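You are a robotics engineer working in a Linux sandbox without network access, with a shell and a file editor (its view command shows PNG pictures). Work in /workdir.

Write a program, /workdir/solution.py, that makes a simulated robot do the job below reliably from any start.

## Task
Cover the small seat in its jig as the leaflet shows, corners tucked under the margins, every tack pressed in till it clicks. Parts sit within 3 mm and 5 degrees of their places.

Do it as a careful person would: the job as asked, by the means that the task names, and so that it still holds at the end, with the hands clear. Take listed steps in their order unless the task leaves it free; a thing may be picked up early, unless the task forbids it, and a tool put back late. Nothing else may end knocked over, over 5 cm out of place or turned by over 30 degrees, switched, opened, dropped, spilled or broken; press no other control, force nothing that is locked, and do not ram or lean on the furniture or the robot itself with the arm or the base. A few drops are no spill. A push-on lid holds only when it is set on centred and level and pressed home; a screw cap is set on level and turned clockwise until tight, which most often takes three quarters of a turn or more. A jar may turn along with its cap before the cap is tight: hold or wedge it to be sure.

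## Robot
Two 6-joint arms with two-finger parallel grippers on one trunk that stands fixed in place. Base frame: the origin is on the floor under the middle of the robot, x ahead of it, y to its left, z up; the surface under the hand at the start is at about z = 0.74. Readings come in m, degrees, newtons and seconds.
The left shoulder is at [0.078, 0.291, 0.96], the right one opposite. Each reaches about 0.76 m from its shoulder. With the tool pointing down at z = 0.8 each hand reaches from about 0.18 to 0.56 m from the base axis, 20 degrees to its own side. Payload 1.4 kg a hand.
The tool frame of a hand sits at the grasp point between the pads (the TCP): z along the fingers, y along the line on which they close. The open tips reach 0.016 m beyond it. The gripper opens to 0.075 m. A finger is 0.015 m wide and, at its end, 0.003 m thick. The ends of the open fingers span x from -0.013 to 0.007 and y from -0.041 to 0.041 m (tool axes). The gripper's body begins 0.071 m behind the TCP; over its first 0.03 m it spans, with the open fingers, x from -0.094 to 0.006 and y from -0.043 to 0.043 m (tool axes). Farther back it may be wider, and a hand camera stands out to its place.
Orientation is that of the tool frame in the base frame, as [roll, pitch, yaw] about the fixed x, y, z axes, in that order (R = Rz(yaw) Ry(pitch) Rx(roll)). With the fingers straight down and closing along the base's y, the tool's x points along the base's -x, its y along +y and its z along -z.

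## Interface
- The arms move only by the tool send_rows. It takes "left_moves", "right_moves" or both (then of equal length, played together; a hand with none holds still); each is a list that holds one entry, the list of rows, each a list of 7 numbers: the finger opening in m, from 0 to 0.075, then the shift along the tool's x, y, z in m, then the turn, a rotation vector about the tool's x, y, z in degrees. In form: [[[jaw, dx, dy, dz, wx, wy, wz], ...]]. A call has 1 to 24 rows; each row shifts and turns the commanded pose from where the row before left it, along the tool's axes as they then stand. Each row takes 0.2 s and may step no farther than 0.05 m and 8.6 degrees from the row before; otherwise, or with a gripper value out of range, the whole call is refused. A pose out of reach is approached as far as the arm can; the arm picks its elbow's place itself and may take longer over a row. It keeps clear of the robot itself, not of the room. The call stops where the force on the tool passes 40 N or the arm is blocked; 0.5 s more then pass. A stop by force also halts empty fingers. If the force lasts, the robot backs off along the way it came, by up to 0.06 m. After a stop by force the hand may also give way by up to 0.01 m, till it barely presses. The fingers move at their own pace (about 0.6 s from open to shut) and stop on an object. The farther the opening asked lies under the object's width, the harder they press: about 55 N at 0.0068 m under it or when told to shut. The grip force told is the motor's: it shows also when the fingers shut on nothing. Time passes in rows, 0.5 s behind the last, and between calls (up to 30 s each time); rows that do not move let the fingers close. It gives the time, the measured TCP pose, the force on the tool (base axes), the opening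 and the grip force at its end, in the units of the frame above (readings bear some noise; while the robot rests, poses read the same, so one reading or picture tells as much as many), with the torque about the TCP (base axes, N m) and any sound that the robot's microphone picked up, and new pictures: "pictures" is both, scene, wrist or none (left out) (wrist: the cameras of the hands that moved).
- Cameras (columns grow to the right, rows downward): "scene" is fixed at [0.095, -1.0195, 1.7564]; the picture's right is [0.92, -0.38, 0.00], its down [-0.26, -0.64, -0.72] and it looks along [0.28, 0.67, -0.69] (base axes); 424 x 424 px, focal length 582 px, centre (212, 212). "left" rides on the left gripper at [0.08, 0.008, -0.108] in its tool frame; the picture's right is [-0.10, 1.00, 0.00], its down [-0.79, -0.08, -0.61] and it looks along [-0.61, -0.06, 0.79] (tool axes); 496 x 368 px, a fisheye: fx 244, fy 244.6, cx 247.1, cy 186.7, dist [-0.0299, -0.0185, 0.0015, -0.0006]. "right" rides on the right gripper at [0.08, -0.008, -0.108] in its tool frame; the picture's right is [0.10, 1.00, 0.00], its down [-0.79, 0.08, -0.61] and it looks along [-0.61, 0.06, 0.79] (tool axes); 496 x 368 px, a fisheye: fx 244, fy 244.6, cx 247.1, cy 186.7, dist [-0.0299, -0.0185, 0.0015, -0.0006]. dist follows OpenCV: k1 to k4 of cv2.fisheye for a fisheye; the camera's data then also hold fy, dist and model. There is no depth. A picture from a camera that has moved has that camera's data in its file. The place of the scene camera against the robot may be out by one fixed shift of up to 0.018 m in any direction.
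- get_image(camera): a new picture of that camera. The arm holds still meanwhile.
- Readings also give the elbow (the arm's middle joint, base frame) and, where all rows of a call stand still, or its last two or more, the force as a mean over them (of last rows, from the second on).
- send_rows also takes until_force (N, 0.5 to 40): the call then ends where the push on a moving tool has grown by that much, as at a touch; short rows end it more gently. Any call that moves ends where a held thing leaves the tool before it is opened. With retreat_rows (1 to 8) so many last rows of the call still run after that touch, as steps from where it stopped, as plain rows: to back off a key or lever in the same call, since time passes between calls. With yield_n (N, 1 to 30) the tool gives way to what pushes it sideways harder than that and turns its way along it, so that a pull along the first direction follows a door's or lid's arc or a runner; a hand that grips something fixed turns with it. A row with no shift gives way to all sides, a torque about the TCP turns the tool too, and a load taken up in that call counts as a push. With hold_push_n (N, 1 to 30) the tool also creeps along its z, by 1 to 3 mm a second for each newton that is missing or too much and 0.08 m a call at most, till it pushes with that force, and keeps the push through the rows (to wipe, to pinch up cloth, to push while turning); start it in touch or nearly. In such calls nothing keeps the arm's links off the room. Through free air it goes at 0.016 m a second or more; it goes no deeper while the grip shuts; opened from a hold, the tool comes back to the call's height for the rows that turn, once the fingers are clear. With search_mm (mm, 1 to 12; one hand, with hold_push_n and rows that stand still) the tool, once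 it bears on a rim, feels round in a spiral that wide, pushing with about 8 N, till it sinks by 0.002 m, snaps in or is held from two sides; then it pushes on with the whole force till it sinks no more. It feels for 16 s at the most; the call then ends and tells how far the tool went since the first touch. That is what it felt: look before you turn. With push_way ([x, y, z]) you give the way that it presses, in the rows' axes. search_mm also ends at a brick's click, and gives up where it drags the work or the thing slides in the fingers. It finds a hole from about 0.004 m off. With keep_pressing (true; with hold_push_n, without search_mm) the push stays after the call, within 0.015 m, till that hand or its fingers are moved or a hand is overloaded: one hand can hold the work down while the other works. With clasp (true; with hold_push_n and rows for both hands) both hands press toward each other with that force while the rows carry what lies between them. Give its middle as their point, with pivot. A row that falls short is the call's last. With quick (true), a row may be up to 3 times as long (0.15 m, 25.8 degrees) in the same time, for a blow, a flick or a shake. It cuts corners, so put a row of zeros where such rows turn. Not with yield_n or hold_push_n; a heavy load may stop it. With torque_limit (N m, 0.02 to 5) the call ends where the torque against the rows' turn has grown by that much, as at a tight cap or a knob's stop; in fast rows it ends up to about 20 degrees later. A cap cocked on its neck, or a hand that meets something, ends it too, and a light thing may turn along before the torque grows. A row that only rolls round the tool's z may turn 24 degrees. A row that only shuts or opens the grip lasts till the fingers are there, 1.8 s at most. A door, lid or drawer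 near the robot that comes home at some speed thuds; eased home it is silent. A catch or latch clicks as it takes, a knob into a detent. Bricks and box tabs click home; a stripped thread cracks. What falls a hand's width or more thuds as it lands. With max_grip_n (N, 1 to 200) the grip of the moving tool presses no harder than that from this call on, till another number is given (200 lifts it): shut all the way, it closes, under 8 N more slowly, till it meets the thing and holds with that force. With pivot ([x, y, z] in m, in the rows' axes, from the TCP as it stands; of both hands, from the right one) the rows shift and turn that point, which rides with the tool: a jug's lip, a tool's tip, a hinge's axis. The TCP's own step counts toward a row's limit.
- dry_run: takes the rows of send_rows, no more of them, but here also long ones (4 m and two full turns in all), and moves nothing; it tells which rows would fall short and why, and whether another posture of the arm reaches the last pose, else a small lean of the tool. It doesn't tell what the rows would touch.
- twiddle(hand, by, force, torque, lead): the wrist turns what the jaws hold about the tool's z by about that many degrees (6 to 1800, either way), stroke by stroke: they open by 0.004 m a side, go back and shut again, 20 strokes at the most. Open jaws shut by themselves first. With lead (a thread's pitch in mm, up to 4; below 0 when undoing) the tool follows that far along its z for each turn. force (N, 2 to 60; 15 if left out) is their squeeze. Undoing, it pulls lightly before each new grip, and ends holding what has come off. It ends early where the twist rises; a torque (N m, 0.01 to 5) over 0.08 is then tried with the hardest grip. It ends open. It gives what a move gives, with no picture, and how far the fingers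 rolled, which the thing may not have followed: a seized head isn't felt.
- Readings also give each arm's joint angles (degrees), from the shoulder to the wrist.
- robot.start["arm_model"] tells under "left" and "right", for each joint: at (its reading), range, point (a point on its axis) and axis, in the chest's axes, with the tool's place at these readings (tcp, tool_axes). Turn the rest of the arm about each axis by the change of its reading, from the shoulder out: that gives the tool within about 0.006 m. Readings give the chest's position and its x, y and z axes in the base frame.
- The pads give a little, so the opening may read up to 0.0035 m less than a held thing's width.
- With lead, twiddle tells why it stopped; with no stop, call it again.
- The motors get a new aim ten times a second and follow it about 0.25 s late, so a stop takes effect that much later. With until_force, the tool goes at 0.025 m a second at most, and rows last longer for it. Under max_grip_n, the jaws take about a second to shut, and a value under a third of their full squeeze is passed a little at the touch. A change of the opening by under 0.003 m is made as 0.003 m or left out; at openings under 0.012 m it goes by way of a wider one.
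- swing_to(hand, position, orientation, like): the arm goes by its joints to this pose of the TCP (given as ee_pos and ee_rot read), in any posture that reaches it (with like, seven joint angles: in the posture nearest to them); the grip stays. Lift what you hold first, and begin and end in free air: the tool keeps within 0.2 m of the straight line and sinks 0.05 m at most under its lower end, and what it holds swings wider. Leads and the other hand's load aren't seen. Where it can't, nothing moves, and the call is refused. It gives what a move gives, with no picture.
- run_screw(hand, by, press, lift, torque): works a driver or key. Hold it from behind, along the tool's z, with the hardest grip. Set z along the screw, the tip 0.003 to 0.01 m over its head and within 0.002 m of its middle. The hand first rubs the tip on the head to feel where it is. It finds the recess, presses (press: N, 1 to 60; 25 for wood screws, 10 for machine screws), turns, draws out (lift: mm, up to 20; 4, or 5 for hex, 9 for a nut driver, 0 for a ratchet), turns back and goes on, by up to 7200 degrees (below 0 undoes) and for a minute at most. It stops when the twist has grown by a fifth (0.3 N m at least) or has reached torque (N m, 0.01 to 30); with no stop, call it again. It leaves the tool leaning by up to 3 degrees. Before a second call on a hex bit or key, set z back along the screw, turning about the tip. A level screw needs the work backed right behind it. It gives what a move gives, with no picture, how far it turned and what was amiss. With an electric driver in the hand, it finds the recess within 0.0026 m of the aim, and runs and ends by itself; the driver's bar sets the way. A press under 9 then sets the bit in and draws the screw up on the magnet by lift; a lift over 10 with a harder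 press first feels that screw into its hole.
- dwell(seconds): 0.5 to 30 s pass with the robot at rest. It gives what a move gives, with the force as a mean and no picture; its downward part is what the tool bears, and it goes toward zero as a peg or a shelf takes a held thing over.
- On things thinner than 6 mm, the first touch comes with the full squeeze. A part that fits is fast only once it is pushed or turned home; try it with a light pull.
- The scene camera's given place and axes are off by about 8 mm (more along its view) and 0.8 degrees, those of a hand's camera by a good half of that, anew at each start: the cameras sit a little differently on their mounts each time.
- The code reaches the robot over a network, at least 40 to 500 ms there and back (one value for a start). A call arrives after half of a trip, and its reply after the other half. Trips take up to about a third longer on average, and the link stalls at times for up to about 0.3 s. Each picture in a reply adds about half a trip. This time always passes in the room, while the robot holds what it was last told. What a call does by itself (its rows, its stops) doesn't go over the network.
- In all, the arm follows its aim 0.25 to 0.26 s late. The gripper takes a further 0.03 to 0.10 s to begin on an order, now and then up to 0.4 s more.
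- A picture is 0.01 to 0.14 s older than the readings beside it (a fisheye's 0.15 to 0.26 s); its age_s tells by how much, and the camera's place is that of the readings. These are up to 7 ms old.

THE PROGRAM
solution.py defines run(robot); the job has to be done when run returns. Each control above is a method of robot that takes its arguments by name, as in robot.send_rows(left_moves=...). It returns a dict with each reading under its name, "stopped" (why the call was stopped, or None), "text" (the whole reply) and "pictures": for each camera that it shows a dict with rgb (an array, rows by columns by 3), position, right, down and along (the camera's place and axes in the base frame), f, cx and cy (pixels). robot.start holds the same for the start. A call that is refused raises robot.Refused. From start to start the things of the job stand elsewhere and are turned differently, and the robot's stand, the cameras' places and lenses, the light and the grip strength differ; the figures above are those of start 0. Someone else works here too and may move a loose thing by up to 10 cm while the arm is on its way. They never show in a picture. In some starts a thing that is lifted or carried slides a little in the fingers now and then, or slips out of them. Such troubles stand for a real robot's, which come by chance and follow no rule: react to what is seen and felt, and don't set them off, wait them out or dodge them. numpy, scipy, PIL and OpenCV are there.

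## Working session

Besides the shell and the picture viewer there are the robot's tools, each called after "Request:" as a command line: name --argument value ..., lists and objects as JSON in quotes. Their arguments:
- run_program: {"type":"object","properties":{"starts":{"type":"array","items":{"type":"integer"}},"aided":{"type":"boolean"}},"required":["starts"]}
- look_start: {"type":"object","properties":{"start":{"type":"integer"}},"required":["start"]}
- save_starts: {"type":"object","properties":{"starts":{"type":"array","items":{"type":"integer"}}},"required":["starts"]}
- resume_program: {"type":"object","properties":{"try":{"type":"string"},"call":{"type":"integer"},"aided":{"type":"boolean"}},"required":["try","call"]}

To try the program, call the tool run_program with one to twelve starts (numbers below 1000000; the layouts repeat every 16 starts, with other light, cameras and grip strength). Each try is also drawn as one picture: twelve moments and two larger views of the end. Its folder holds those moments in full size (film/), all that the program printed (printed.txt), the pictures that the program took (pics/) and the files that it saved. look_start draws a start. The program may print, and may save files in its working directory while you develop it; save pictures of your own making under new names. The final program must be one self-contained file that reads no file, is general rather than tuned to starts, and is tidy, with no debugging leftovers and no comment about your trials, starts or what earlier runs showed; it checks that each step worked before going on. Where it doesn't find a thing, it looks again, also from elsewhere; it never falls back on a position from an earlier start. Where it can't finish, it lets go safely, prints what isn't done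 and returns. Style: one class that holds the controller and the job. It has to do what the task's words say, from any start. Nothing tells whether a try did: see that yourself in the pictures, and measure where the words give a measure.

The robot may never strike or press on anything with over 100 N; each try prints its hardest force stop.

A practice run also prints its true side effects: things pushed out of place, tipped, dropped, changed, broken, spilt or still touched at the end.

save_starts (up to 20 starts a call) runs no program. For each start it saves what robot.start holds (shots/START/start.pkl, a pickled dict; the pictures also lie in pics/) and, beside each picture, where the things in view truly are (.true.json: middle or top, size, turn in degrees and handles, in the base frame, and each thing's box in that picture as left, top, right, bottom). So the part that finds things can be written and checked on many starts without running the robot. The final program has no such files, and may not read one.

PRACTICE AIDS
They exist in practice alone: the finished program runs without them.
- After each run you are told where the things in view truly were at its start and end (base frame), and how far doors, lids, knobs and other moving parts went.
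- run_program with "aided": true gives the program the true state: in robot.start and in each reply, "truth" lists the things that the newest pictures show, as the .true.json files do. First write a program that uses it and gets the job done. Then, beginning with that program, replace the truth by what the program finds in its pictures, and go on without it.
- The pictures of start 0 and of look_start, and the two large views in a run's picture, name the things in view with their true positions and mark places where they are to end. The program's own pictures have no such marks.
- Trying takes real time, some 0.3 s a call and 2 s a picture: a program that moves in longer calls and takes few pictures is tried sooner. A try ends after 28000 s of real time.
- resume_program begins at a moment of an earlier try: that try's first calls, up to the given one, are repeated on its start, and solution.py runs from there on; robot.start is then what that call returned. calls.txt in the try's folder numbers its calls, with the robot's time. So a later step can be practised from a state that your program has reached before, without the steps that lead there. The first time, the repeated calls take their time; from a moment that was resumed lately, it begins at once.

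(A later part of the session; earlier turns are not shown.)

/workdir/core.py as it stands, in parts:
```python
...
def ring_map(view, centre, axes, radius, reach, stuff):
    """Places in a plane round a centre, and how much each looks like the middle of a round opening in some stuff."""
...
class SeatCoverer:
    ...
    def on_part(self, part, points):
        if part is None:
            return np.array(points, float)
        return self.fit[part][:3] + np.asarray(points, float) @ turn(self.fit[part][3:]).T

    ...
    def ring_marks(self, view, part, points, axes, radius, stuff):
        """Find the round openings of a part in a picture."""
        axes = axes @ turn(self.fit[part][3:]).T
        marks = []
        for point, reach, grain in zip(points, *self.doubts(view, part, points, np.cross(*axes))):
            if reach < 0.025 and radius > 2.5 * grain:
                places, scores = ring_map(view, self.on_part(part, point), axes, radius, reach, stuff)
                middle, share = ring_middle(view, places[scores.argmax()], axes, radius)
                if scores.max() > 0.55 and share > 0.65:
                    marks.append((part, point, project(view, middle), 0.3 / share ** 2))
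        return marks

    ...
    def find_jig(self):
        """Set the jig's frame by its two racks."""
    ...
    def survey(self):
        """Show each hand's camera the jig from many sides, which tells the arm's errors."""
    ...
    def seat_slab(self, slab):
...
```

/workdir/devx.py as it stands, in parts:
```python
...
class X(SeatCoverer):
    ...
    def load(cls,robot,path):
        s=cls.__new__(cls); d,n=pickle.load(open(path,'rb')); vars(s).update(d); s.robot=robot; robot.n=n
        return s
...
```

Request:
run_program --starts '[0,1,4]' --aided true

```text
start 0: the program ran to its end; ended at 76 s after 25 calls; force stops 0; side effects: none; picture: runs/014_start0/film.png
truly, at the start (base frame, m): firm foam slab middle [0.535, 0.225, 0.775], turned -90.0 degrees; drilled seat ply middle [0.535, -0.385, 0.765], turned -90.0 degrees; press tack middle [0.369, 0.065, 0.76], turned 102.0 degrees; press tack middle [0.4, 0.233, 0.76], turned 176.0 degrees; press tack middle [0.331, 0.334, 0.76], turned -90.0 degrees; press tack middle [0.453, 0.385, 0.748], turned 67.0 degrees; press tack middle [0.41, 0.267, 0.76], turned 49.0 degrees; press tack middle [0.34, -0.099, 0.76], turned -162.0 degrees; press tack middle [0.287, -0.024, 0.751], turned 170.0 degrees; press tack middle [0.334, -0.478, 0.76], turned 177.0 degrees; press tack middle [0.323, -0.291, 0.76], turned -22.0 degrees; press tack middle [0.315, -0.232, 0.76], turned -87.0 degrees; front linen margin middle [0.403, -0.08, 0.812], turned to -35.1 degrees (shut -60.0, open 93.0); front right linen corner middle [0.418, -0.197, 0.811], turned to -35.1 degrees (shut -60.0, open 93.0); front left linen corner middle [0.418, 0.037, 0.811], turned to -35.1 degrees (shut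 -60.0, open 93.0); right linen margin middle [0.51, -0.211, 0.812], turned to -35.1 degrees (shut -60.0, open 93.0)
truly, at the end (base frame, m): firm foam slab middle [0.535, 0.225, 0.775], turned -90.0 degrees; drilled seat ply middle [0.535, -0.385, 0.765], turned -90.0 degrees; press tack middle [0.331, 0.334, 0.76], turned -90.0 degrees; press tack middle [0.453, 0.385, 0.748], turned 67.0 degrees; press tack middle [0.41, 0.267, 0.76], turned 49.0 degrees; press tack middle [0.34, -0.099, 0.76], turned -162.0 degrees; press tack middle [0.287, -0.024, 0.751], turned 170.0 degrees; press tack middle [0.334, -0.478, 0.76], turned 177.0 degrees; press tack middle [0.323, -0.291, 0.76], turned -22.0 degrees; press tack middle [0.315, -0.232, 0.76], turned -87.0 degrees; left linen margin middle [0.51, 0.051, 0.812], turned to -35.1 degrees (shut -60.0, open 93.0); back left linen corner middle [0.602, 0.037, 0.811], turned to -35.1 degrees (shut -60.0, open 93.0); sewn linen cover middle [0.51, -0.08, 0.774], turned -90.0 degrees; back linen margin middle [0.616, -0.08, 0.812], turned to -35.1 degrees (shut -60.0, open 93.0); covering jig middle [0.48, -0.08, 0.753], turned -90.0 degrees; front linen margin middle [0.403, -0.08, 0.812], turned to -35.1 degrees (shut -60.0, open 93.0)
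truly, parts that move: front linen margin turns from -60 (shut) to 93 (open) degrees: -35.1 at the start, -35.1 to -35.1 on the way, -35.1 at the end; front right linen corner turns from -60 (shut) to 93 (open) degrees: -35.1 at the start, -35.1 to -35.1 on the way, -35.1 at the end; front left linen corner turns from -60 (shut) to 93 (open) degrees: -35.1 at the start, -35.1 to -35.1 on the way, -35.1 at the end; right linen margin turns from -60 (shut) to 93 (open) degrees: -35.1 at the start, -35.1 to -35.1 on the way, -35.1 at the end; left linen margin turns from -60 (shut) to 93 (open) degrees: -35.1 at the start, -35.1 to -35.1 on the way, -35.1 at the end; back left linen corner turns from -60 (shut) to 93 (open) degrees: -35.1 at the start, -35.1 to -35.1 on the way, -35.1 at the end; yellow air stapler magazine slide slides from 0 (shut) to 110 (open) mm: 0 at the start, 0 to 0 on the way, 0 at the end; back right linen corner turns from -60 (shut) to 93 (open) degrees: -35.1 at the start, -35.1 to -35.1 on the way, -35.1 at the end
EXC

start 1: the program ran to its end; ended at 80 s after 25 calls; force stops 0; side effects: none; picture: runs/014_start1/film.png
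truly, at the start (base frame, m): firm foam slab middle [0.585, 0.275, 0.775], turned -90.0 degrees; drilled seat ply middle [0.585, -0.335, 0.765], turned -90.0 degrees; press tack middle [0.398, 0.15, 0.76], turned 53.0 degrees; press tack middle [0.336, 0.083, 0.748], turned -107.0 degrees; press tack middle [0.372, 0.002, 0.76], turned 58.0 degrees; press tack middle [0.365, 0.331, 0.76], turned 5.0 degrees; press tack middle [0.419, 0.411, 0.76], turned -2.0 degrees; press tack middle [0.423, -0.077, 0.76], turned -34.0 degrees; press tack middle [0.341, -0.42, 0.748], turned 100.0 degrees; press tack middle [0.377, -0.367, 0.76], turned 12.0 degrees; press tack middle [0.428, -0.175, 0.76], turned -54.0 degrees; press tack middle [0.452, -0.334, 0.76], turned -99.0 degrees; front left linen corner middle [0.468, 0.087, 0.811], turned to -35.1 degrees (shut -60.0, open 93.0); front linen margin middle [0.454, -0.03, 0.812], turned to -35.1 degrees (shut -60.0, open 93.0); left linen margin middle [0.56, 0.101, 0.812], turned to -35.1 degrees (shut -60.0, open 93.0); front right linen corner middle [0.468, -0.147, 0.811], turned to -35.1 degrees (shut -60.0, open 93.0)
truly, at the end (base frame, m): firm foam slab middle [0.585, 0.275, 0.775], turned -90.0 degrees; drilled seat ply middle [0.585, -0.335, 0.765], turned -90.0 degrees; press tack middle [0.398, 0.15, 0.76], turned 53.0 degrees; press tack middle [0.336, 0.083, 0.748], turned -107.0 degrees; press tack middle [0.372, 0.002, 0.76], turned 58.0 degrees; press tack middle [0.365, 0.331, 0.76], turned 5.0 degrees; press tack middle [0.419, 0.411, 0.76], turned -2.0 degrees; press tack middle [0.423, -0.077, 0.76], turned -34.0 degrees; press tack middle [0.341, -0.42, 0.748], turned 100.0 degrees; press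 tack middle [0.377, -0.367, 0.76], turned 12.0 degrees; press tack middle [0.428, -0.175, 0.76], turned -54.0 degrees; press tack middle [0.452, -0.334, 0.76], turned -99.0 degrees; left linen margin middle [0.56, 0.101, 0.812], turned to -35.1 degrees (shut -60.0, open 93.0); back left linen corner middle [0.652, 0.087, 0.811], turned to -35.1 degrees (shut -60.0, open 93.0); front left linen corner middle [0.468, 0.087, 0.811], turned to -35.1 degrees (shut -60.0, open 93.0); sewn linen cover middle [0.56, -0.03, 0.774], turned -90.0 degrees
truly, parts that move: front left linen corner turns from -60 (shut) to 93 (open) degrees: -35.1 at the start, -35.1 to -35.1 on the way, -35.1 at the end; front linen margin turns from -60 (shut) to 93 (open) degrees: -35.1 at the start, -35.1 to -35.1 on the way, -35.1 at the end; left linen margin turns from -60 (shut) to 93 (open) degrees: -35.1 at the start, -35.1 to -35.1 on the way, -35.1 at the end; front right linen corner turns from -60 (shut) to 93 (open) degrees: -35.1 at the start, -35.1 to -35.1 on the way, -35.1 at the end; right linen margin turns from -60 (shut) to 93 (open) degrees: -35.1 at the start, -35.1 to -35.1 on the way, -35.1 at the end; back right linen corner turns from -60 (shut) to 93 (open) degrees: -35.1 at the start, -35.1 to -35.1 on the way, -35.1 at the end; back left linen corner turns from -60 (shut) to 93 (open) degrees: -35.1 at the start, -35.1 to -35.1 on the way, -35.1 at the end; back linen margin turns from -60 (shut) to 93 (open) degrees: -35.1 at the start, -35.1 to -35.1 on the way, -35.1 at the end
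EXC

start 4: the program ran to its end; ended at 95 s after 28 calls; force stops 0; side effects: none; picture: runs/014_start4/film.png
truly, at the start (base frame, m): firm foam slab middle [0.535, 0.125, 0.775], turned -90.0 degrees; drilled seat ply middle [0.535, -0.485, 0.765], turned -90.0 degrees; press tack middle [0.32, -0.176, 0.76], turned -106.0 degrees; press tack middle [0.399, 0.132, 0.76], turned -9.0 degrees; press tack middle [0.289, 0.084, 0.75], turned -172.0 degrees; press tack middle [0.408, 0.06, 0.76], turned 91.0 degrees; press tack middle [0.325, 0.142, 0.76], turned 0.0 degrees; press tack middle [0.306, -0.581, 0.76], turned -5.0 degrees; press tack middle [0.398, -0.58, 0.76], turned 86.0 degrees; press tack middle [0.288, -0.302, 0.748], turned -103.0 degrees; press tack middle [0.285, -0.495, 0.751], turned 137.0 degrees; press tack middle [0.369, -0.322, 0.76], turned -56.0 degrees; front left linen corner middle [0.418, -0.063, 0.811], turned to -35.1 degrees (shut -60.0, open 93.0); left linen margin middle [0.51, -0.049, 0.812], turned to -35.1 degrees (shut -60.0, open 93.0); front right linen corner middle [0.418, -0.297, 0.811], turned to -35.1 degrees (shut -60.0, open 93.0); front linen margin middle [0.403, -0.18, 0.812], turned to -35.1 degrees (shut -60.0, open 93.0)
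truly, at the end (base frame, m): firm foam slab middle [0.535, 0.125, 0.775], turned -90.0 degrees; drilled seat ply middle [0.535, -0.485, 0.765], turned -90.0 degrees; press tack middle [0.32, -0.176, 0.76], turned -106.0 degrees; press tack middle [0.399, 0.132, 0.76], turned -9.0 degrees; press tack middle [0.289, 0.084, 0.75], turned -172.0 degrees; press tack middle [0.408, 0.06, 0.76], turned 91.0 degrees; press tack middle [0.325, 0.142, 0.76], turned 0.0 degrees; press tack middle [0.306, -0.581, 0.76], turned -5.0 degrees; press tack middle [0.398, -0.58, 0.76], turned 86.0 degrees; press tack middle [0.285, -0.495, 0.751], turned 137.0 degrees; press tack middle [0.369, -0.322, 0.76], turned -56.0 degrees; left linen margin middle [0.51, -0.049, 0.812], turned to -35.1 degrees (shut -60.0, open 93.0); back left linen corner middle [0.602, -0.063, 0.811], turned to -35.1 degrees (shut -60.0, open 93.0); front left linen corner middle [0.418, -0.063, 0.811], turned to -35.1 degrees (shut -60.0, open 93.0); back linen margin middle [0.616, -0.18, 0.812], turned to -35.1 degrees (shut -60.0, open 93.0); sewn linen cover middle [0.51, -0.18, 0.774], turned -90.0 degrees
truly, parts that move: front left linen corner turns from -60 (shut) to 93 (open) degrees: -35.1 at the start, -35.1 to -35.1 on the way, -35.1 at the end; left linen margin turns from -60 (shut) to 93 (open) degrees: -35.1 at the start, -35.1 to -35.1 on the way, -35.1 at the end; front right linen corner turns from -60 (shut) to 93 (open) degrees: -35.1 at the start, -35.1 to -35.1 on the way, -35.1 at the end; front linen margin turns from -60 (shut) to 93 (open) degrees: -35.1 at the start, -35.1 to -35.1 on the way, -35.1 at the end; yellow air stapler magazine slide slides from 0 (shut) to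 110 (open) mm: 0 at the start, 0 to 0 on the way, 0 at the end; right linen margin turns from -60 (shut) to 93 (open) degrees: -35.1 at the start, -35.1 to -35.1 on the way, -35.1 at the end; yellow air stapler trigger turns from 0 (shut) to 14 (open) degrees: -0 at the start, -0 to -0 on the way, -0 at the end; back right linen corner turns from -60 (shut) to 93 (open) degrees: -35.1 at the start, -35.1 to -35.1 on the way, -35.1 at the end
EXC
```

```bash
cd /workdir && cat runs/014_start{0,1,4}/out.txt; sed -n 1,12p runs/014_start0/calls.txt | cut -c1-200; wc -l runs/014_start0/calls.txt
```

```text
   look left 5 5 jump [-4.1  1.3  3. ]
   look right 5 5 jump [-5.  -0.6  3.4]
[ 0.5015 -0.0775  0.752 ] -0.7353384262586502 5
[ 0.5045 -0.0792  0.7522] 0.3590787132228001 24
CHECKPOINT surveyed 24
#24 found [ 0.0252  0.3066  0.038   0.      0.     -0.0004] t 72.8 p [-29.2  40.1 142.1] lag [0.5 1.7 2.8] F [-1.0051  0.3871  0.8   ] w 0.0751 0.1
      truth [('firm foam', [25.0, 305.0, 23.0], -90.0, 0), ('drilled s', [25.0, -305.0, 13.0], -90.0, 0)] {}
   look left 3 3 jump [-0.3  0.2  0.3]
Traceback (most recent call last):
  File "/workdir/devx.py", line 50, in main
    try: f(rec)
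         ~^^^^^
  File "solution.py", line 7, in job
    s.seat_slab(s.foam); s.foam.part=None; s.save('foam')
    ~~~~~~~~~~~^^^^^^^^
  File "/workdir/core.py", line 1134, in seat_slab
    self.carry_slab(slab)
    ~~~~~~~~~~~~~~~^^^^^^
  File "/workdir/core.py", line 1085, in carry_slab
    raise Trouble(f'the {slab.name} isn\'t where it was')
core.Trouble: the foam isn't where it was

   look right 5 5 jump [-1.9 -2.   3.4]
   look left 5 5 jump [-3.9 -7.6 10.6]
[ 0.5464 -0.0366  0.752 ] -0.3851762781431347 5
[ 0.5603 -0.0226  0.7521] 0.8253069643124745 24
CHECKPOINT surveyed 24
#24 found [ 0.026   0.3096  0.038   0.      0.     -0.004 ] t 76.5 p [-29.7  40.6 143.1] lag [-0.1  0.6  3.4] F [ 0.2013 -0.1987 -0.4   ] w 0.0749 0.1
      truth [('firm foam', [25.0, 305.0, 23.0], -90.0, 0), ('drilled s', [25.0, -305.0, 13.0], -90.0, 0)] {}
   look left 3 3 jump [-0.5  0.1  0.5]
Traceback (most recent call last):
  File "/workdir/devx.py", line 50, in main
    try: f(rec)
         ~^^^^^
  File "solution.py", line 7, in job
    s.seat_slab(s.foam); s.foam.part=None; s.save('foam')
    ~~~~~~~~~~~^^^^^^^^
  File "/workdir/core.py", line 1134, in seat_slab
    self.carry_slab(slab)
    ~~~~~~~~~~~~~~~^^^^^^
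  File "/workdir/core.py", line 1085, in carry_slab
    raise Trouble(f'the {slab.name} isn\'t where it was')
core.Trouble: the foam isn't where it was

   look right 5 5 jump [-2.5  1.3 10.4]
   look left 5 5 jump [9.2 4.4 3.5]
[ 0.4979 -0.1868  0.752 ] -3.025872186581268 5
[ 0.5151 -0.1696  0.7518] 1.406848006118025 24
CHECKPOINT surveyed 24
#24 found [0.0304 0.3026 0.038  0.     0.     0.0168] t 79.7 p [-32.6  40.3 140.3] lag [-1.3  0.2  0.8] F [ 4.9415 -4.4453 -0.3   ] w 0.0751 0.0
      truth [('firm foam', [25.0, 305.0, 23.0], -90.0, 0), ('drilled s', [25.0, -305.0, 13.0], -90.0, 0)] {}
   look right 2 2 jump [-0.5  0.3 -1.4]
Traceback (most recent call last):
  File "/workdir/devx.py", line 50, in main
    try: f(rec)
         ~^^^^^
  File "solution.py", line 7, in job
    s.seat_slab(s.foam); s.foam.part=None; s.save('foam')
    ~~~~~~~~~~~^^^^^^^^
  File "/workdir/core.py", line 1134, in seat_slab
    self.carry_slab(slab)
    ~~~~~~~~~~~~~~~^^^^^^
  File "/workdir/core.py", line 1085, in carry_slab
    raise Trouble(f'the {slab.name} isn\'t where it was')
core.Trouble: the foam isn't where it was

1 5.2 s send_rows
2 7.9 s send_rows
3 11.4 s send_rows
4 15.1 s send_rows
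5 18.6 s send_rows
6 21.6 s send_rows
7 23.6 s send_rows
8 26.4 s send_rows
9 31.0 s send_rows
10 34.1 s send_rows
11 36.5 s send_rows
12 38.7 s send_rows
25 runs/014_start0/calls.txt
```

```bash
cd /workdir && cat >> devx.py <<'E'

class Replay:
    "plays the replies of a logged run back"
    class Refused(Exception): pass
    def __init__(s,run):
        s.log=pickle.load(open(f'/workdir/runs/{run}/log.pkl','rb')); s.start=s.log[0][2]; s.i=0; s.n=0; s.truth=s.start.get('truth')
    def __getattr__(s,name):
        if name.startswith('__'): raise AttributeError(name)
        def f(**k):
            s.i+=1; s.n+=1
            if s.i>=len(s.log): raise StopIteration
            r=s.log[s.i][2]; s.truth=r.get('truth',s.truth); return r
        return f
def show_marks(s,v,marks=None):
    im=(255*(v.rgb/255)**0.8).astype(np.uint8).copy()
    for m in (v.marks if marks is None else marks): cv2.circle(im,tuple(int(round(u)) for u in m[2]),5,(255,0,0),1)
    return im
def tile(ims,cols,name='/workdir/v/a.png'):
    ims=list(ims)
    while len(ims)%cols: ims.append(0*ims[0])
    cv2.imwrite(name,np.vstack([np.hstack(ims[i:i+cols]) for i in range(0,len(ims),cols)])[...,::-1])
E
cat > t14.py <<'E'
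from devx import *
import devx
devx.OUT=sys.stdout
class Y(X):
    ims=[]
    def learn(s,v,m):
        n=X.learn(s,v,m)
        if v.side=='left':
            s.ims.append(show_marks(s,v)); print(s.fit[s.foam.part] if s.foam.part else None,[np.degrees(s.fit[f.part][3:]@f.axis).round(1) for f in s.margins if f.part])
        return n
s=Y(Replay(sys.argv[1])); s.find_jig(); s.survey(); print(s.fit[s.foam.part])
try: s.seat_slab(s.foam)
except Trouble as e: print(e)
tile([cv2.resize(i,None,fx=0.75,fy=0.75,interpolation=cv2.INTER_AREA) for i in s.ims],4)
E
python3 t14.py 014_start1 | grep -v right
```

```text
   look left 5 5 jump [-3.9 -7.6 10.6]
None []
   look left 7 7 jump [-5.3 -2.8 -3.8]
[ 0.026   0.3096  0.038   0.      0.     -0.004 ] [np.float64(-38.4), np.float64(-33.6), np.float64(-34.5), np.float64(-35.0)]
   look left 6 6 jump [ 0.7 -0.7  0. ]
[ 0.026   0.3096  0.038   0.      0.     -0.004 ] [np.float64(-38.4), np.float64(-33.6), np.float64(-34.5), np.float64(-35.0)]
   look left 5 5 jump [ 0.2 -1.  -0.3]
[ 0.026   0.3096  0.038   0.      0.     -0.004 ] [np.float64(-38.4), np.float64(-33.6), np.float64(-34.5), np.float64(-35.0)]
   look left 4 4 jump [ 0.6  0.7 -0.3]
[ 0.026   0.3096  0.038   0.      0.     -0.004 ] [np.float64(-38.4), np.float64(-33.6), np.float64(-34.6), np.float64(-35.0)]
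   look left 3 3 jump [0.4 0.7 1.3]
[ 0.026   0.3096  0.038   0.      0.     -0.004 ] [np.float64(-38.2), np.float64(-33.6), np.float64(-34.5), np.float64(-35.0)]
   look left 6 6 jump [ 1.8 -0.3  0.4]
[ 0.026   0.3096  0.038   0.      0.     -0.004 ] [np.float64(-38.3), np.float64(-33.6), np.float64(-34.4), np.float64(-35.0)]
   look left 1 1 jump [-0.4  0.  -0.1]
[ 0.026   0.3096  0.038   0.      0.     -0.004 ] [np.float64(-38.2), np.float64(-33.6), np.float64(-34.4), np.float64(-35.0)]
   look left 5 5 jump [ 0.6 -0.2  0.7]
[ 0.026   0.3096  0.038   0.      0.     -0.004 ] [np.float64(-38.4), np.float64(-33.6), np.float64(-34.5), np.float64(-35.0)]
   look left 10 10 jump [ 0.3 -0.  -0.3]
[ 0.026   0.3096  0.038   0.      0.     -0.004 ] [np.float64(-38.4), np.float64(-33.9), np.float64(-34.6), np.float64(-35.0)]
[ 0.026   0.3096  0.038   0.      0.     -0.004 ]
#24 found [ 0.026   0.3096  0.038   0.      0.     -0.004 ] t 76.5 p [-29.7  40.6 143.1] lag [-0.1  0.6  3.4] F [ 0.2013 -0.1987 -0.4   ] w 0.0749 0.1
      truth [('firm foam', [25.0, 305.0, 23.0], -90.0, 0), ('drilled s', [25.0, -305.0, 13.0], -90.0, 0)] {}
   look left 3 3 jump [-0.5  0.1  0.5]
[ 0.026   0.3096  0.038   0.      0.     -0.004 ] [np.float64(-38.0), np.float64(-34.5), np.float64(-34.6), np.float64(-35.0)]
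the foam isn't where it was
```

View /workdir/v/a.png

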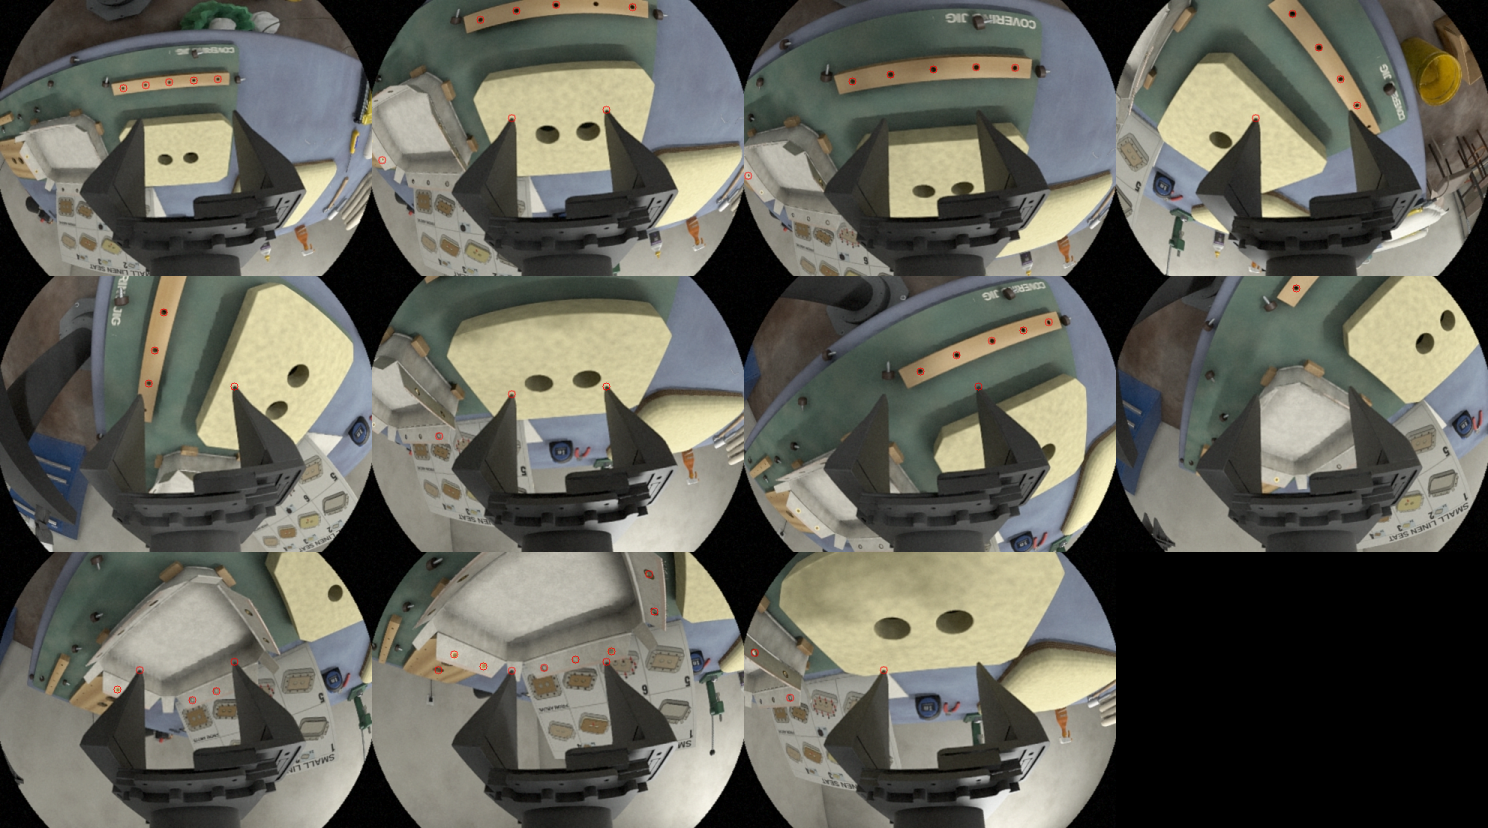

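```bash
cd /workdir && python3 - <<'E'
s=open('core.py').read()
s=s.replace('''            if reach < 0.025 and radius > 2.5 * grain:
                places, scores = ring_map(view, self.on_part(part, point), axes, radius, reach, stuff)''','''            if reach < 0.05 and radius > 2.5 * grain:
                places, scores = ring_map(view, self.on_part(part, point), axes, radius, min(reach, 0.018), stuff)''')
open('core.py','w').write(s)
E
for k in 0 1 4; do python3 t14.py 014_start$k 2>&1 | grep -A1 "found"; done
```

```text
#24 found [ 0.0249  0.3054  0.0379  0.0001 -0.     -0.0005] t 72.8 p [-29.   40.3 142.1] lag [1.2 1.4 2.5] F [-1.0051  0.3871  0.8   ] w 0.0751 0.1
      truth [('firm foam', [25.0, 305.0, 23.0], -90.0, 0), ('drilled s', [25.0, -305.0, 13.0], -90.0, 0)] {}
#24 found [ 0.0248  0.3052  0.0379 -0.0001  0.     -0.0023] t 76.5 p [-30.7  40.7 143.4] lag [-0.4  0.7  3.3] F [ 0.2013 -0.1987 -0.4   ] w 0.0749 0.1
      truth [('firm foam', [25.0, 305.0, 23.0], -90.0, 0), ('drilled s', [25.0, -305.0, 13.0], -90.0, 0)] {}
#24 found [0.0247 0.3054 0.0379 0.0001 0.     0.0028] t 79.7 p [-32.6  40.4 140.4] lag [-2.2  0.2  1.1] F [ 4.9415 -4.4453 -0.3   ] w 0.0751 0.0
      truth [('firm foam', [25.0, 305.0, 23.0], -90.0, 0), ('drilled s', [25.0, -305.0, 13.0], -90.0, 0)] {}
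```

Request:
run_program --starts '[0,1,4]' --aided true

```text
start 0: the program ran to its end; ended at 95 s after 36 calls; force stops 0; side effects: sp foam is still touched; picture: runs/015_start0/film.png
truly, at the start (base frame, m): firm foam slab middle [0.535, 0.225, 0.775], turned -90.0 degrees; drilled seat ply middle [0.535, -0.385, 0.765], turned -90.0 degrees; press tack middle [0.369, 0.065, 0.76], turned 102.0 degrees; press tack middle [0.4, 0.233, 0.76], turned 176.0 degrees; press tack middle [0.331, 0.334, 0.76], turned -90.0 degrees; press tack middle [0.453, 0.385, 0.748], turned 67.0 degrees; press tack middle [0.41, 0.267, 0.76], turned 49.0 degrees; press tack middle [0.34, -0.099, 0.76], turned -162.0 degrees; press tack middle [0.287, -0.024, 0.751], turned 170.0 degrees; press tack middle [0.334, -0.478, 0.76], turned 177.0 degrees; press tack middle [0.323, -0.291, 0.76], turned -22.0 degrees; press tack middle [0.315, -0.232, 0.76], turned -87.0 degrees; front linen margin middle [0.403, -0.08, 0.812], turned to -35.1 degrees (shut -60.0, open 93.0); front right linen corner middle [0.418, -0.197, 0.811], turned to -35.1 degrees (shut -60.0, open 93.0); front left linen corner middle [0.418, 0.037, 0.811], turned to -35.1 degrees (shut -60.0, open 93.0); right linen margin middle [0.51, -0.211, 0.812], turned to -35.1 degrees (shut -60.0, open 93.0)
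truly, at the end (base frame, m): firm foam slab middle [0.509, -0.08, 0.871], turned -90.0 degrees; drilled seat ply middle [0.535, -0.385, 0.765], turned -90.0 degrees; press tack middle [0.335, 0.334, 0.76], turned -3.0 degrees; press tack middle [0.413, 0.265, 0.76], turned -38.0 degrees; press tack middle [0.342, -0.102, 0.76], turned -75.0 degrees; press tack middle [0.287, -0.024, 0.751], turned 170.0 degrees; press tack middle [0.334, -0.482, 0.76], turned -97.0 degrees; press tack middle [0.322, -0.295, 0.76], turned -108.0 degrees; press tack middle [0.318, -0.232, 0.76], turned 0.0 degrees; sewn linen cover middle [0.51, -0.08, 0.774], turned -90.0 degrees; front linen margin middle [0.403, -0.08, 0.812], turned to -35.1 degrees (shut -60.0, open 93.0); back linen margin middle [0.616, -0.08, 0.812], turned to -35.1 degrees (shut -60.0, open 93.0); covering jig middle [0.48, -0.08, 0.753], turned -90.0 degrees; right linen margin middle [0.51, -0.211, 0.812], turned to -35.1 degrees (shut -60.0, open 93.0); front left linen corner middle [0.418, 0.037, 0.811], turned to -35.1 degrees (shut -60.0, open 93.0); front right linen corner middle [0.418, -0.197, 0.811], turned to -35.1 degrees (shut -60.0, open 93.0)
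truly, parts that move: front linen margin turns from -60 (shut) to 93 (open) degrees: -35.1 at the start, -35.1 to -35.1 on the way, -35.1 at the end; front right linen corner turns from -60 (shut) to 93 (open) degrees: -35.1 at the start, -35.1 to -35.1 on the way, -35.1 at the end; front left linen corner turns from -60 (shut) to 93 (open) degrees: -35.1 at the start, -35.1 to -35.1 on the way, -35.1 at the end; right linen margin turns from -60 (shut) to 93 (open) degrees: -35.1 at the start, -35.1 to -35.1 on the way, -35.1 at the end; left linen margin turns from -60 (shut) to 93 (open) degrees: -35.1 at the start, -35.1 to -35.1 on the way, -35.1 at the end; back left linen corner turns from -60 (shut) to 93 (open) degrees: -35.1 at the start, -35.1 to -35.1 on the way, -35.1 at the end; yellow air stapler magazine slide slides from 0 (shut) to 110 (open) mm: 0 at the start, 0 to 0 on the way, 0 at the end; back right linen corner turns from -60 (shut) to 93 (open) degrees: -35.1 at the start, -35.1 to -35.1 on the way, -35.1 at the end
EXC

start 1: the program ran to its end; ended at 95 s after 33 calls; force stops 0; side effects: none; picture: runs/015_start1/film.png
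truly, at the start (base frame, m): firm foam slab middle [0.585, 0.275, 0.775], turned -90.0 degrees; drilled seat ply middle [0.585, -0.335, 0.765], turned -90.0 degrees; press tack middle [0.398, 0.15, 0.76], turned 53.0 degrees; press tack middle [0.336, 0.083, 0.748], turned -107.0 degrees; press tack middle [0.372, 0.002, 0.76], turned 58.0 degrees; press tack middle [0.365, 0.331, 0.76], turned 5.0 degrees; press tack middle [0.419, 0.411, 0.76], turned -2.0 degrees; press tack middle [0.423, -0.077, 0.76], turned -34.0 degrees; press tack middle [0.341, -0.42, 0.748], turned 100.0 degrees; press tack middle [0.377, -0.367, 0.76], turned 12.0 degrees; press tack middle [0.428, -0.175, 0.76], turned -54.0 degrees; press tack middle [0.452, -0.334, 0.76], turned -99.0 degrees; front left linen corner middle [0.468, 0.087, 0.811], turned to -35.1 degrees (shut -60.0, open 93.0); front linen margin middle [0.454, -0.03, 0.812], turned to -35.1 degrees (shut -60.0, open 93.0); left linen margin middle [0.56, 0.101, 0.812], turned to -35.1 degrees (shut -60.0, open 93.0); front right linen corner middle [0.468, -0.147, 0.811], turned to -35.1 degrees (shut -60.0, open 93.0)
truly, at the end (base frame, m): firm foam slab middle [0.598, 0.276, 0.775], turned -90.0 degrees; drilled seat ply middle [0.585, -0.335, 0.765], turned -90.0 degrees; press tack middle [0.398, 0.15, 0.76], turned 53.0 degrees; press tack middle [0.336, 0.083, 0.748], turned -107.0 degrees; press tack middle [0.372, 0.002, 0.76], turned 58.0 degrees; press tack middle [0.365, 0.331, 0.76], turned 5.0 degrees; press tack middle [0.419, 0.411, 0.76], turned -2.0 degrees; press tack middle [0.423, -0.077, 0.76], turned -34.0 degrees; press tack middle [0.341, -0.42, 0.748], turned 100.0 degrees; press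 tack middle [0.377, -0.367, 0.76], turned 12.0 degrees; press tack middle [0.428, -0.175, 0.76], turned -54.0 degrees; press tack middle [0.452, -0.334, 0.76], turned -99.0 degrees; left linen margin middle [0.56, 0.101, 0.812], turned to -35.1 degrees (shut -60.0, open 93.0); back left linen corner middle [0.652, 0.087, 0.811], turned to -35.2 degrees (shut -60.0, open 93.0); front left linen corner middle [0.468, 0.087, 0.811], turned to -35.2 degrees (shut -60.0, open 93.0); back linen margin middle [0.666, -0.03, 0.812], turned to -35.1 degrees (shut -60.0, open 93.0)
truly, parts that move: front left linen corner turns from -60 (shut) to 93 (open) degrees: -35.1 at the start, -35.2 to -35.1 on the way, -35.2 at the end; front linen margin turns from -60 (shut) to 93 (open) degrees: -35.1 at the start, -35.1 to -35.1 on the way, -35.1 at the end; left linen margin turns from -60 (shut) to 93 (open) degrees: -35.1 at the start, -35.1 to -35.1 on the way, -35.1 at the end; front right linen corner turns from -60 (shut) to 93 (open) degrees: -35.1 at the start, -35.1 to -35.1 on the way, -35.1 at the end; right linen margin turns from -60 (shut) to 93 (open) degrees: -35.1 at the start, -35.1 to -35.1 on the way, -35.1 at the end; back right linen corner turns from -60 (shut) to 93 (open) degrees: -35.1 at the start, -35.1 to -35.1 on the way, -35.1 at the end; back left linen corner turns from -60 (shut) to 93 (open) degrees: -35.1 at the start, -35.2 to -35.1 on the way, -35.2 at the end; back linen margin turns from -60 (shut) to 93 (open) degrees: -35.1 at the start, -35.1 to -35.1 on the way, -35.1 at the end
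EXC

start 4: the program ran to its end; ended at 138 s after 49 calls; force stops 0; side effects: none; picture: runs/015_start4/film.png
truly, at the start (base frame, m): firm foam slab middle [0.535, 0.125, 0.775], turned -90.0 degrees; drilled seat ply middle [0.535, -0.485, 0.765], turned -90.0 degrees; press tack middle [0.32, -0.176, 0.76], turned -106.0 degrees; press tack middle [0.399, 0.132, 0.76], turned -9.0 degrees; press tack middle [0.289, 0.084, 0.75], turned -172.0 degrees; press tack middle [0.408, 0.06, 0.76], turned 91.0 degrees; press tack middle [0.325, 0.142, 0.76], turned 0.0 degrees; press tack middle [0.306, -0.581, 0.76], turned -5.0 degrees; press tack middle [0.398, -0.58, 0.76], turned 86.0 degrees; press tack middle [0.288, -0.302, 0.748], turned -103.0 degrees; press tack middle [0.285, -0.495, 0.751], turned 137.0 degrees; press tack middle [0.369, -0.322, 0.76], turned -56.0 degrees; front left linen corner middle [0.418, -0.063, 0.811], turned to -35.1 degrees (shut -60.0, open 93.0); left linen margin middle [0.51, -0.049, 0.812], turned to -35.1 degrees (shut -60.0, open 93.0); front right linen corner middle [0.418, -0.297, 0.811], turned to -35.1 degrees (shut -60.0, open 93.0); front linen margin middle [0.403, -0.18, 0.812], turned to -35.1 degrees (shut -60.0, open 93.0)
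truly, at the end (base frame, m): firm foam slab middle [0.512, -0.18, 0.793], turned -91.0 degrees; drilled seat ply middle [0.535, -0.485, 0.765], turned -90.0 degrees; press tack middle [0.32, -0.176, 0.76], turned -106.0 degrees; press tack middle [0.399, 0.132, 0.76], turned -10.0 degrees; press tack middle [0.289, 0.085, 0.75], turned 179.0 degrees; press tack middle [0.404, 0.06, 0.76], turned 177.0 degrees; press tack middle [0.325, 0.142, 0.76], turned -1.0 degrees; press tack middle [0.306, -0.581, 0.76], turned -6.0 degrees; press tack middle [0.398, -0.58, 0.76], turned 86.0 degrees; press tack middle [0.288, -0.302, 0.748], turned -103.0 degrees; press tack middle [0.369, -0.322, 0.76], turned -56.0 degrees; sewn linen cover middle [0.511, -0.179, 0.774], turned -90.0 degrees; front linen margin middle [0.405, -0.179, 0.812], turned to -35.2 degrees (shut -60.0, open 93.0); covering jig middle [0.48, -0.18, 0.753], turned -90.0 degrees; back linen margin middle [0.623, -0.18, 0.807], turned to -60.0 degrees (shut -60.0, open 93.0); right linen margin middle [0.511, -0.311, 0.812], turned to -35.2 degrees (shut -60.0, open 93.0)
truly, parts that move: front left linen corner turns from -60 (shut) to 93 (open) degrees: -35.1 at the start, -35.2 to -35.1 on the way, -35.2 at the end; left linen margin turns from -60 (shut) to 93 (open) degrees: -35.1 at the start, -35.1 to -35.1 on the way, -35.1 at the end; front right linen corner turns from -60 (shut) to 93 (open) degrees: -35.1 at the start, -35.1 to -35.1 on the way, -35.1 at the end; front linen margin turns from -60 (shut) to 93 (open) degrees: -35.1 at the start, -35.2 to -35.1 on the way, -35.2 at the end; yellow air stapler magazine slide slides from 0 (shut) to 110 (open) mm: 0 at the start, 0 to 0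 on the way, 0 at the end; right linen margin turns from -60 (shut) to 93 (open) degrees: -35.1 at the start, -35.2 to -35.1 on the way, -35.2 at the end; yellow air stapler trigger turns from 0 (shut) to 14 (open) degrees: -0 at the start, -0 to -0 on the way, -0 at the end; back right linen corner turns from -60 (shut) to 93 (open) degrees: -35.1 at the start, -35.1 to -35.1 on the way, -35.1 at the end
EXC
```

```bash
cd /workdir && for k in 0 1 4; do sed -n '5,$p' runs/015_start$k/out.txt | grep -v '^  File\|^    [a-z~^]\|^Trace' | cut -c1-230; done
```

```text
CHECKPOINT surveyed 24
#24 found [ 0.025   0.3053  0.0379  0.     -0.     -0.0008] t 72.8 p [-28.6  39.6 141.1] lag [1.  0.5 1.8] F [-0.6999 -0.0092 -0.4   ] w 0.0751 0.0
      truth [('firm foam', [25.0, 305.0, 23.0], -90.0, 0), ('drilled s', [25.0, -305.0, 13.0], -90.0, 0)] {}
   look left 6 6 jump [ 0.  -0.4  0. ]
#30 gripped t 84.5 p [ 19.4 305.5  41. ] lag [ 1.1 -1.4  2. ] F [-1.1078 -0.9913  0.5   ] w 0.0302 11.7
#31 lifted t 86.7 p [ 16.8 305.8 124.8] lag [-2.6  0.3 -6.4] F [-0.7086 -1.0945 -0.2   ] w 0.0302 10.4
      truth [('firm foam', [22.0, 306.0, 107.0], -90.0, 1), ('drilled s', [25.0, -305.0, 13.0], -90.0, 0)] {}
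   look left 0 0 jump [0. 0. 0.]
         ~^^^^^
core.Trouble: the left hand doesn't get to its place

CHECKPOINT surveyed 24
#24 found [ 0.0249  0.3053  0.0379 -0.      0.     -0.0016] t 76.6 p [-30.2  40.5 143.6] lag [0.1 0.8 3.5] F [-0.8047  0.6946  0.4   ] w 0.0749 0.0
      truth [('firm foam', [25.0, 305.0, 23.0], -90.0, 0), ('drilled s', [25.0, -305.0, 13.0], -90.0, 0)] {}
   look left 6 6 jump [ 0.1  1.  -0.2]
#32 gripped t 90.8 p [ 19.1 306.   42.7] lag [ 0.2 -0.2  1.7] F [-1.3053 -0.3822  0.3   ] w 0.03 10.3
         ~^^^^^
core.Trouble: the foam has left the fingers

CHECKPOINT surveyed 24
#24 found [0.0246 0.3053 0.0379 0.     0.     0.0006] t 79.2 p [-30.2  42.  141.8] lag [-0.6  2.1  1.3] F [ 0.2464  1.0145 -0.7   ] w 0.0751 0.2
      truth [('firm foam', [25.0, 305.0, 23.0], -90.0, 0), ('drilled s', [25.0, -305.0, 13.0], -90.0, 0)] {}
   look right 4 4 jump [-2.6  2.6 -0. ]
#35 gripped t 106.3 p [ 19.3 305.7  45.3] lag [1.4 0.7 2.2] F [-0.8392 -1.3769 -0.4   ] w 0.0245 8.8
#36 lifted t 108.6 p [ 17.  304.3 127.9] lag [-1.8 -2.  -7.5] F [-0.9279 -0.9742 -0.9   ] w 0.0218 9.8
      truth [('firm foam', [26.0, 305.0, 105.0], -90.0, 1), ('drilled s', [25.0, -305.0, 13.0], -90.0, 0)] {}
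   look right 1 1 jump [-0.2 -0.7 -0.3]
#39 over t 114.9 p [ -6.1  -0.9 134.8] lag [-2.7 -0.8 -8.2] F [ 0.7997 -0.0226 -0.1   ] w 0.0204 10.2
      truth [('firm foam', [2.0, 2.0, 112.0], -90.0, 0), ('drilled s', [25.0, -305.0, 13.0], -90.0, 0)] {}
#44 above t 121.7 p [-5.8 -1.  87.3] lag [-2.1 -2.  -5.7] F [-0.7025 -0.0802 -0.7   ] w 0.0201 10.1
      truth [('firm foam', [2.0, 1.0, 65.0], -91.0, 0), ('drilled s', [25.0, -305.0, 13.0], -90.0, 0)] {}
#45 down t 125.0 p [-2.8 -0.1 62.7] lag [ 3.1  0.9 20.3] F [-12.4854  -2.8487  14.8   ] w 0.0201 17.2 heard: thud
      truth [('firm foam', [9.0, 2.0, 41.0], -91.0, 14), ('drilled s', [25.0, -305.0, 12.0], -90.0, 0)] {'back margin': -60.0}
   look right 12 12 jump [-2.  -0.5  0.3]
#48 found [ 0.0004  0.0011  0.0547  0.      0.     -0.0064] t 133.5 p [  9.3   9.2 118.3] lag [ 1.  -0.9  0.2] F [-1.3966  0.1395  0.4   ] w 0.0751 0.0
      truth [('firm foam', [2.0, 0.0, 41.0], -91.0, 14), ('drilled s', [25.0, -305.0, 13.0], -90.0, 0)] {'back margin': -60.0}
   look right 9 9 jump [-0.7 -0.5 -0.8]
         ~^^^^^
core.Trouble: the foam isn't where it was
```

```bash
cd /workdir && cat > lg.py <<'E'
import pickle,sys,numpy as np
L=pickle.load(open(f'runs/{sys.argv[1]}/log.pkl','rb'))
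a,b=int(sys.argv[2]),int(sys.argv[3]) if len(sys.argv)>3 else 9999
for i,(n,k,r) in enumerate(L):
    if not a<=i<=b: continue
    side='left' if 'left_moves' in k else 'right'
    rows=np.array(k.get(side+'_moves',[[[0]*7]])[0])
    extra=[l for l in r['text'].split('\n') if not l.startswith(('left','right','chest','time_s'))]
    print(i,side[0],len(rows),'jaw',rows[-1,0].round(3),(rows[:,1:4].sum(0)*1000).round(1),'|',r['time_s'],(np.array(r[side+'_ee_pos'])*1000).round(1).tolist(),r[side+'_ee_rot'],'F',r[side+'_contact_force'],'w',r[side+'_width'],r[side+'_grip_force'],*([r[side+'_joint angles']] if len(sys.argv)>4 else []),list(r.get('pictures',{})),*extra)
E
python3 lg.py 015_start0 30 40 q; python3 lg.py 015_start1 30 40 q; ls runs/015_start1/pics | tail -4;  ls runs/015_start0/pics | tail -4; ls runs/015_start4/pics | tail -12
```

```text
30 l 4 jaw 0.0 [0. 0. 0.] | 84.5 [531.2, 223.2, 796.5] [179.6, 35.1, 177.2] F [-1.1, -1.0, 0.5] w 0.0302 11.7 [10.3, 36.3, 0.0, 105.1, 3.7, 94.7, 6.1] []
31 l 8 jaw 0.0 [-54.3  -0.4 -75.2] | 86.7 [528.9, 223.9, 880.8] [179.5, 34.3, 177.1] F [-0.7, -1.1, -0.2] w 0.0302 10.4 [10.3, 27.3, 0.0, 97.4, 21.3, 94.7, 6.1] ['left']
32 l 14 jaw 0.0 [  13.7 -310.6   -9.4] | 90.2 [498.5, -82.9, 882.3] [-179.2, 32.9, 177.7] F [-4.1, 4.1, -1.4] w 0.0299 9.3 [44.5, 64.3, 0.0, 30.8, 58.8, 110.8, 37.1] ['left']
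33 l 2 jaw 0.0 [-4.6 -3.5 -3.8] | 91.4 [501.6, -87.3, 891.6] [-178.4, 34.1, 178.5] F [-3.1, 3.4, -1.3] w 0.0299 8.9 [44.7, 66.1, 0.0, 25.5, 61.0, 111.3, 37.5] []
34 l 2 jaw 0.0 [2.2 0.5 0.9] | 92.4 [499.7, -86.8, 884.6] [-179.0, 33.5, 178.1] F [1.4, -2.1, -0.8] w 0.0299 8.9 [44.8, 66.0, 0.0, 27.2, 60.3, 111.3, 37.5] []
35 l 2 jaw 0.0 [-2.5 -0.1 -3. ] | 93.6 [499.5, -86.5, 888.3] [-178.7, 33.9, 177.9] F [1.1, -1.2, -0.3] w 0.0299 9.1 [44.8, 64.4, 0.0, 29.6, 58.9, 111.2, 37.1] []
36 l 2 jaw 0.0 [-0.9 -0.3 -0.3] | 94.6 [501.2, -88.3, 894.8] [-178.0, 34.5, 178.3] F [-2.5, 2.2, -1.3] w 0.0299 8.8 [44.8, 64.5, 0.0, 28.1, 59.4, 111.2, 37.2] []
30 l 2 jaw 0.054 [-1.2  0.3 -0.3] | 85.9 [582.0, 278.2, 815.3] [-179.6, 38.3, 177.4] F [-0.4, -0.6, 0.6] w 0.054 0.1 [2.2, 40.5, 0.0, 94.1, 7.1, 89.4, -0.3] []
31 l 5 jaw 0.054 [11.9  0.4 15.1] | 87.7 [582.9, 278.8, 798.1] [-179.6, 38.3, 177.4] F [0.5, -0.4, -0.4] w 0.054 0.0 [2.1, 42.7, 0.0, 94.7, 4.2, 89.3, -0.3] []
32 l 4 jaw 0.0 [0. 0. 0.] | 90.8 [581.9, 279.3, 796.5] [-179.7, 38.3, 177.6] F [-1.3, -0.4, 0.3] w 0.03 10.3 [2.2, 42.8, 0.0, 95.1, 3.8, 89.6, -0.1] []
33 l 8 jaw 0.0 [-57.6  -1.  -72. ] | 94.3 [582.7, 278.9, 885.4] [-179.7, 38.3, 177.6] F [1.1, 0.2, 1.1] w 0.0 0.1 [2.2, 34.2, 0.0, 87.4, 20.1, 89.6, -0.2] ['left'] stopped in row 8 (left hand): the held thing left the tool; the commanded pose is now the measured one
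036_left.json
036_left.png
046_left.json
046_left.png
044_left.json
044_left.png
046_left.json
046_left.png
042_right.json
042_right.png
052_right.json
052_right.png
053_right.json
053_right.png
063_right.json
063_right.png
067_right.json
067_right.png
069_right.json
069_right.png
```

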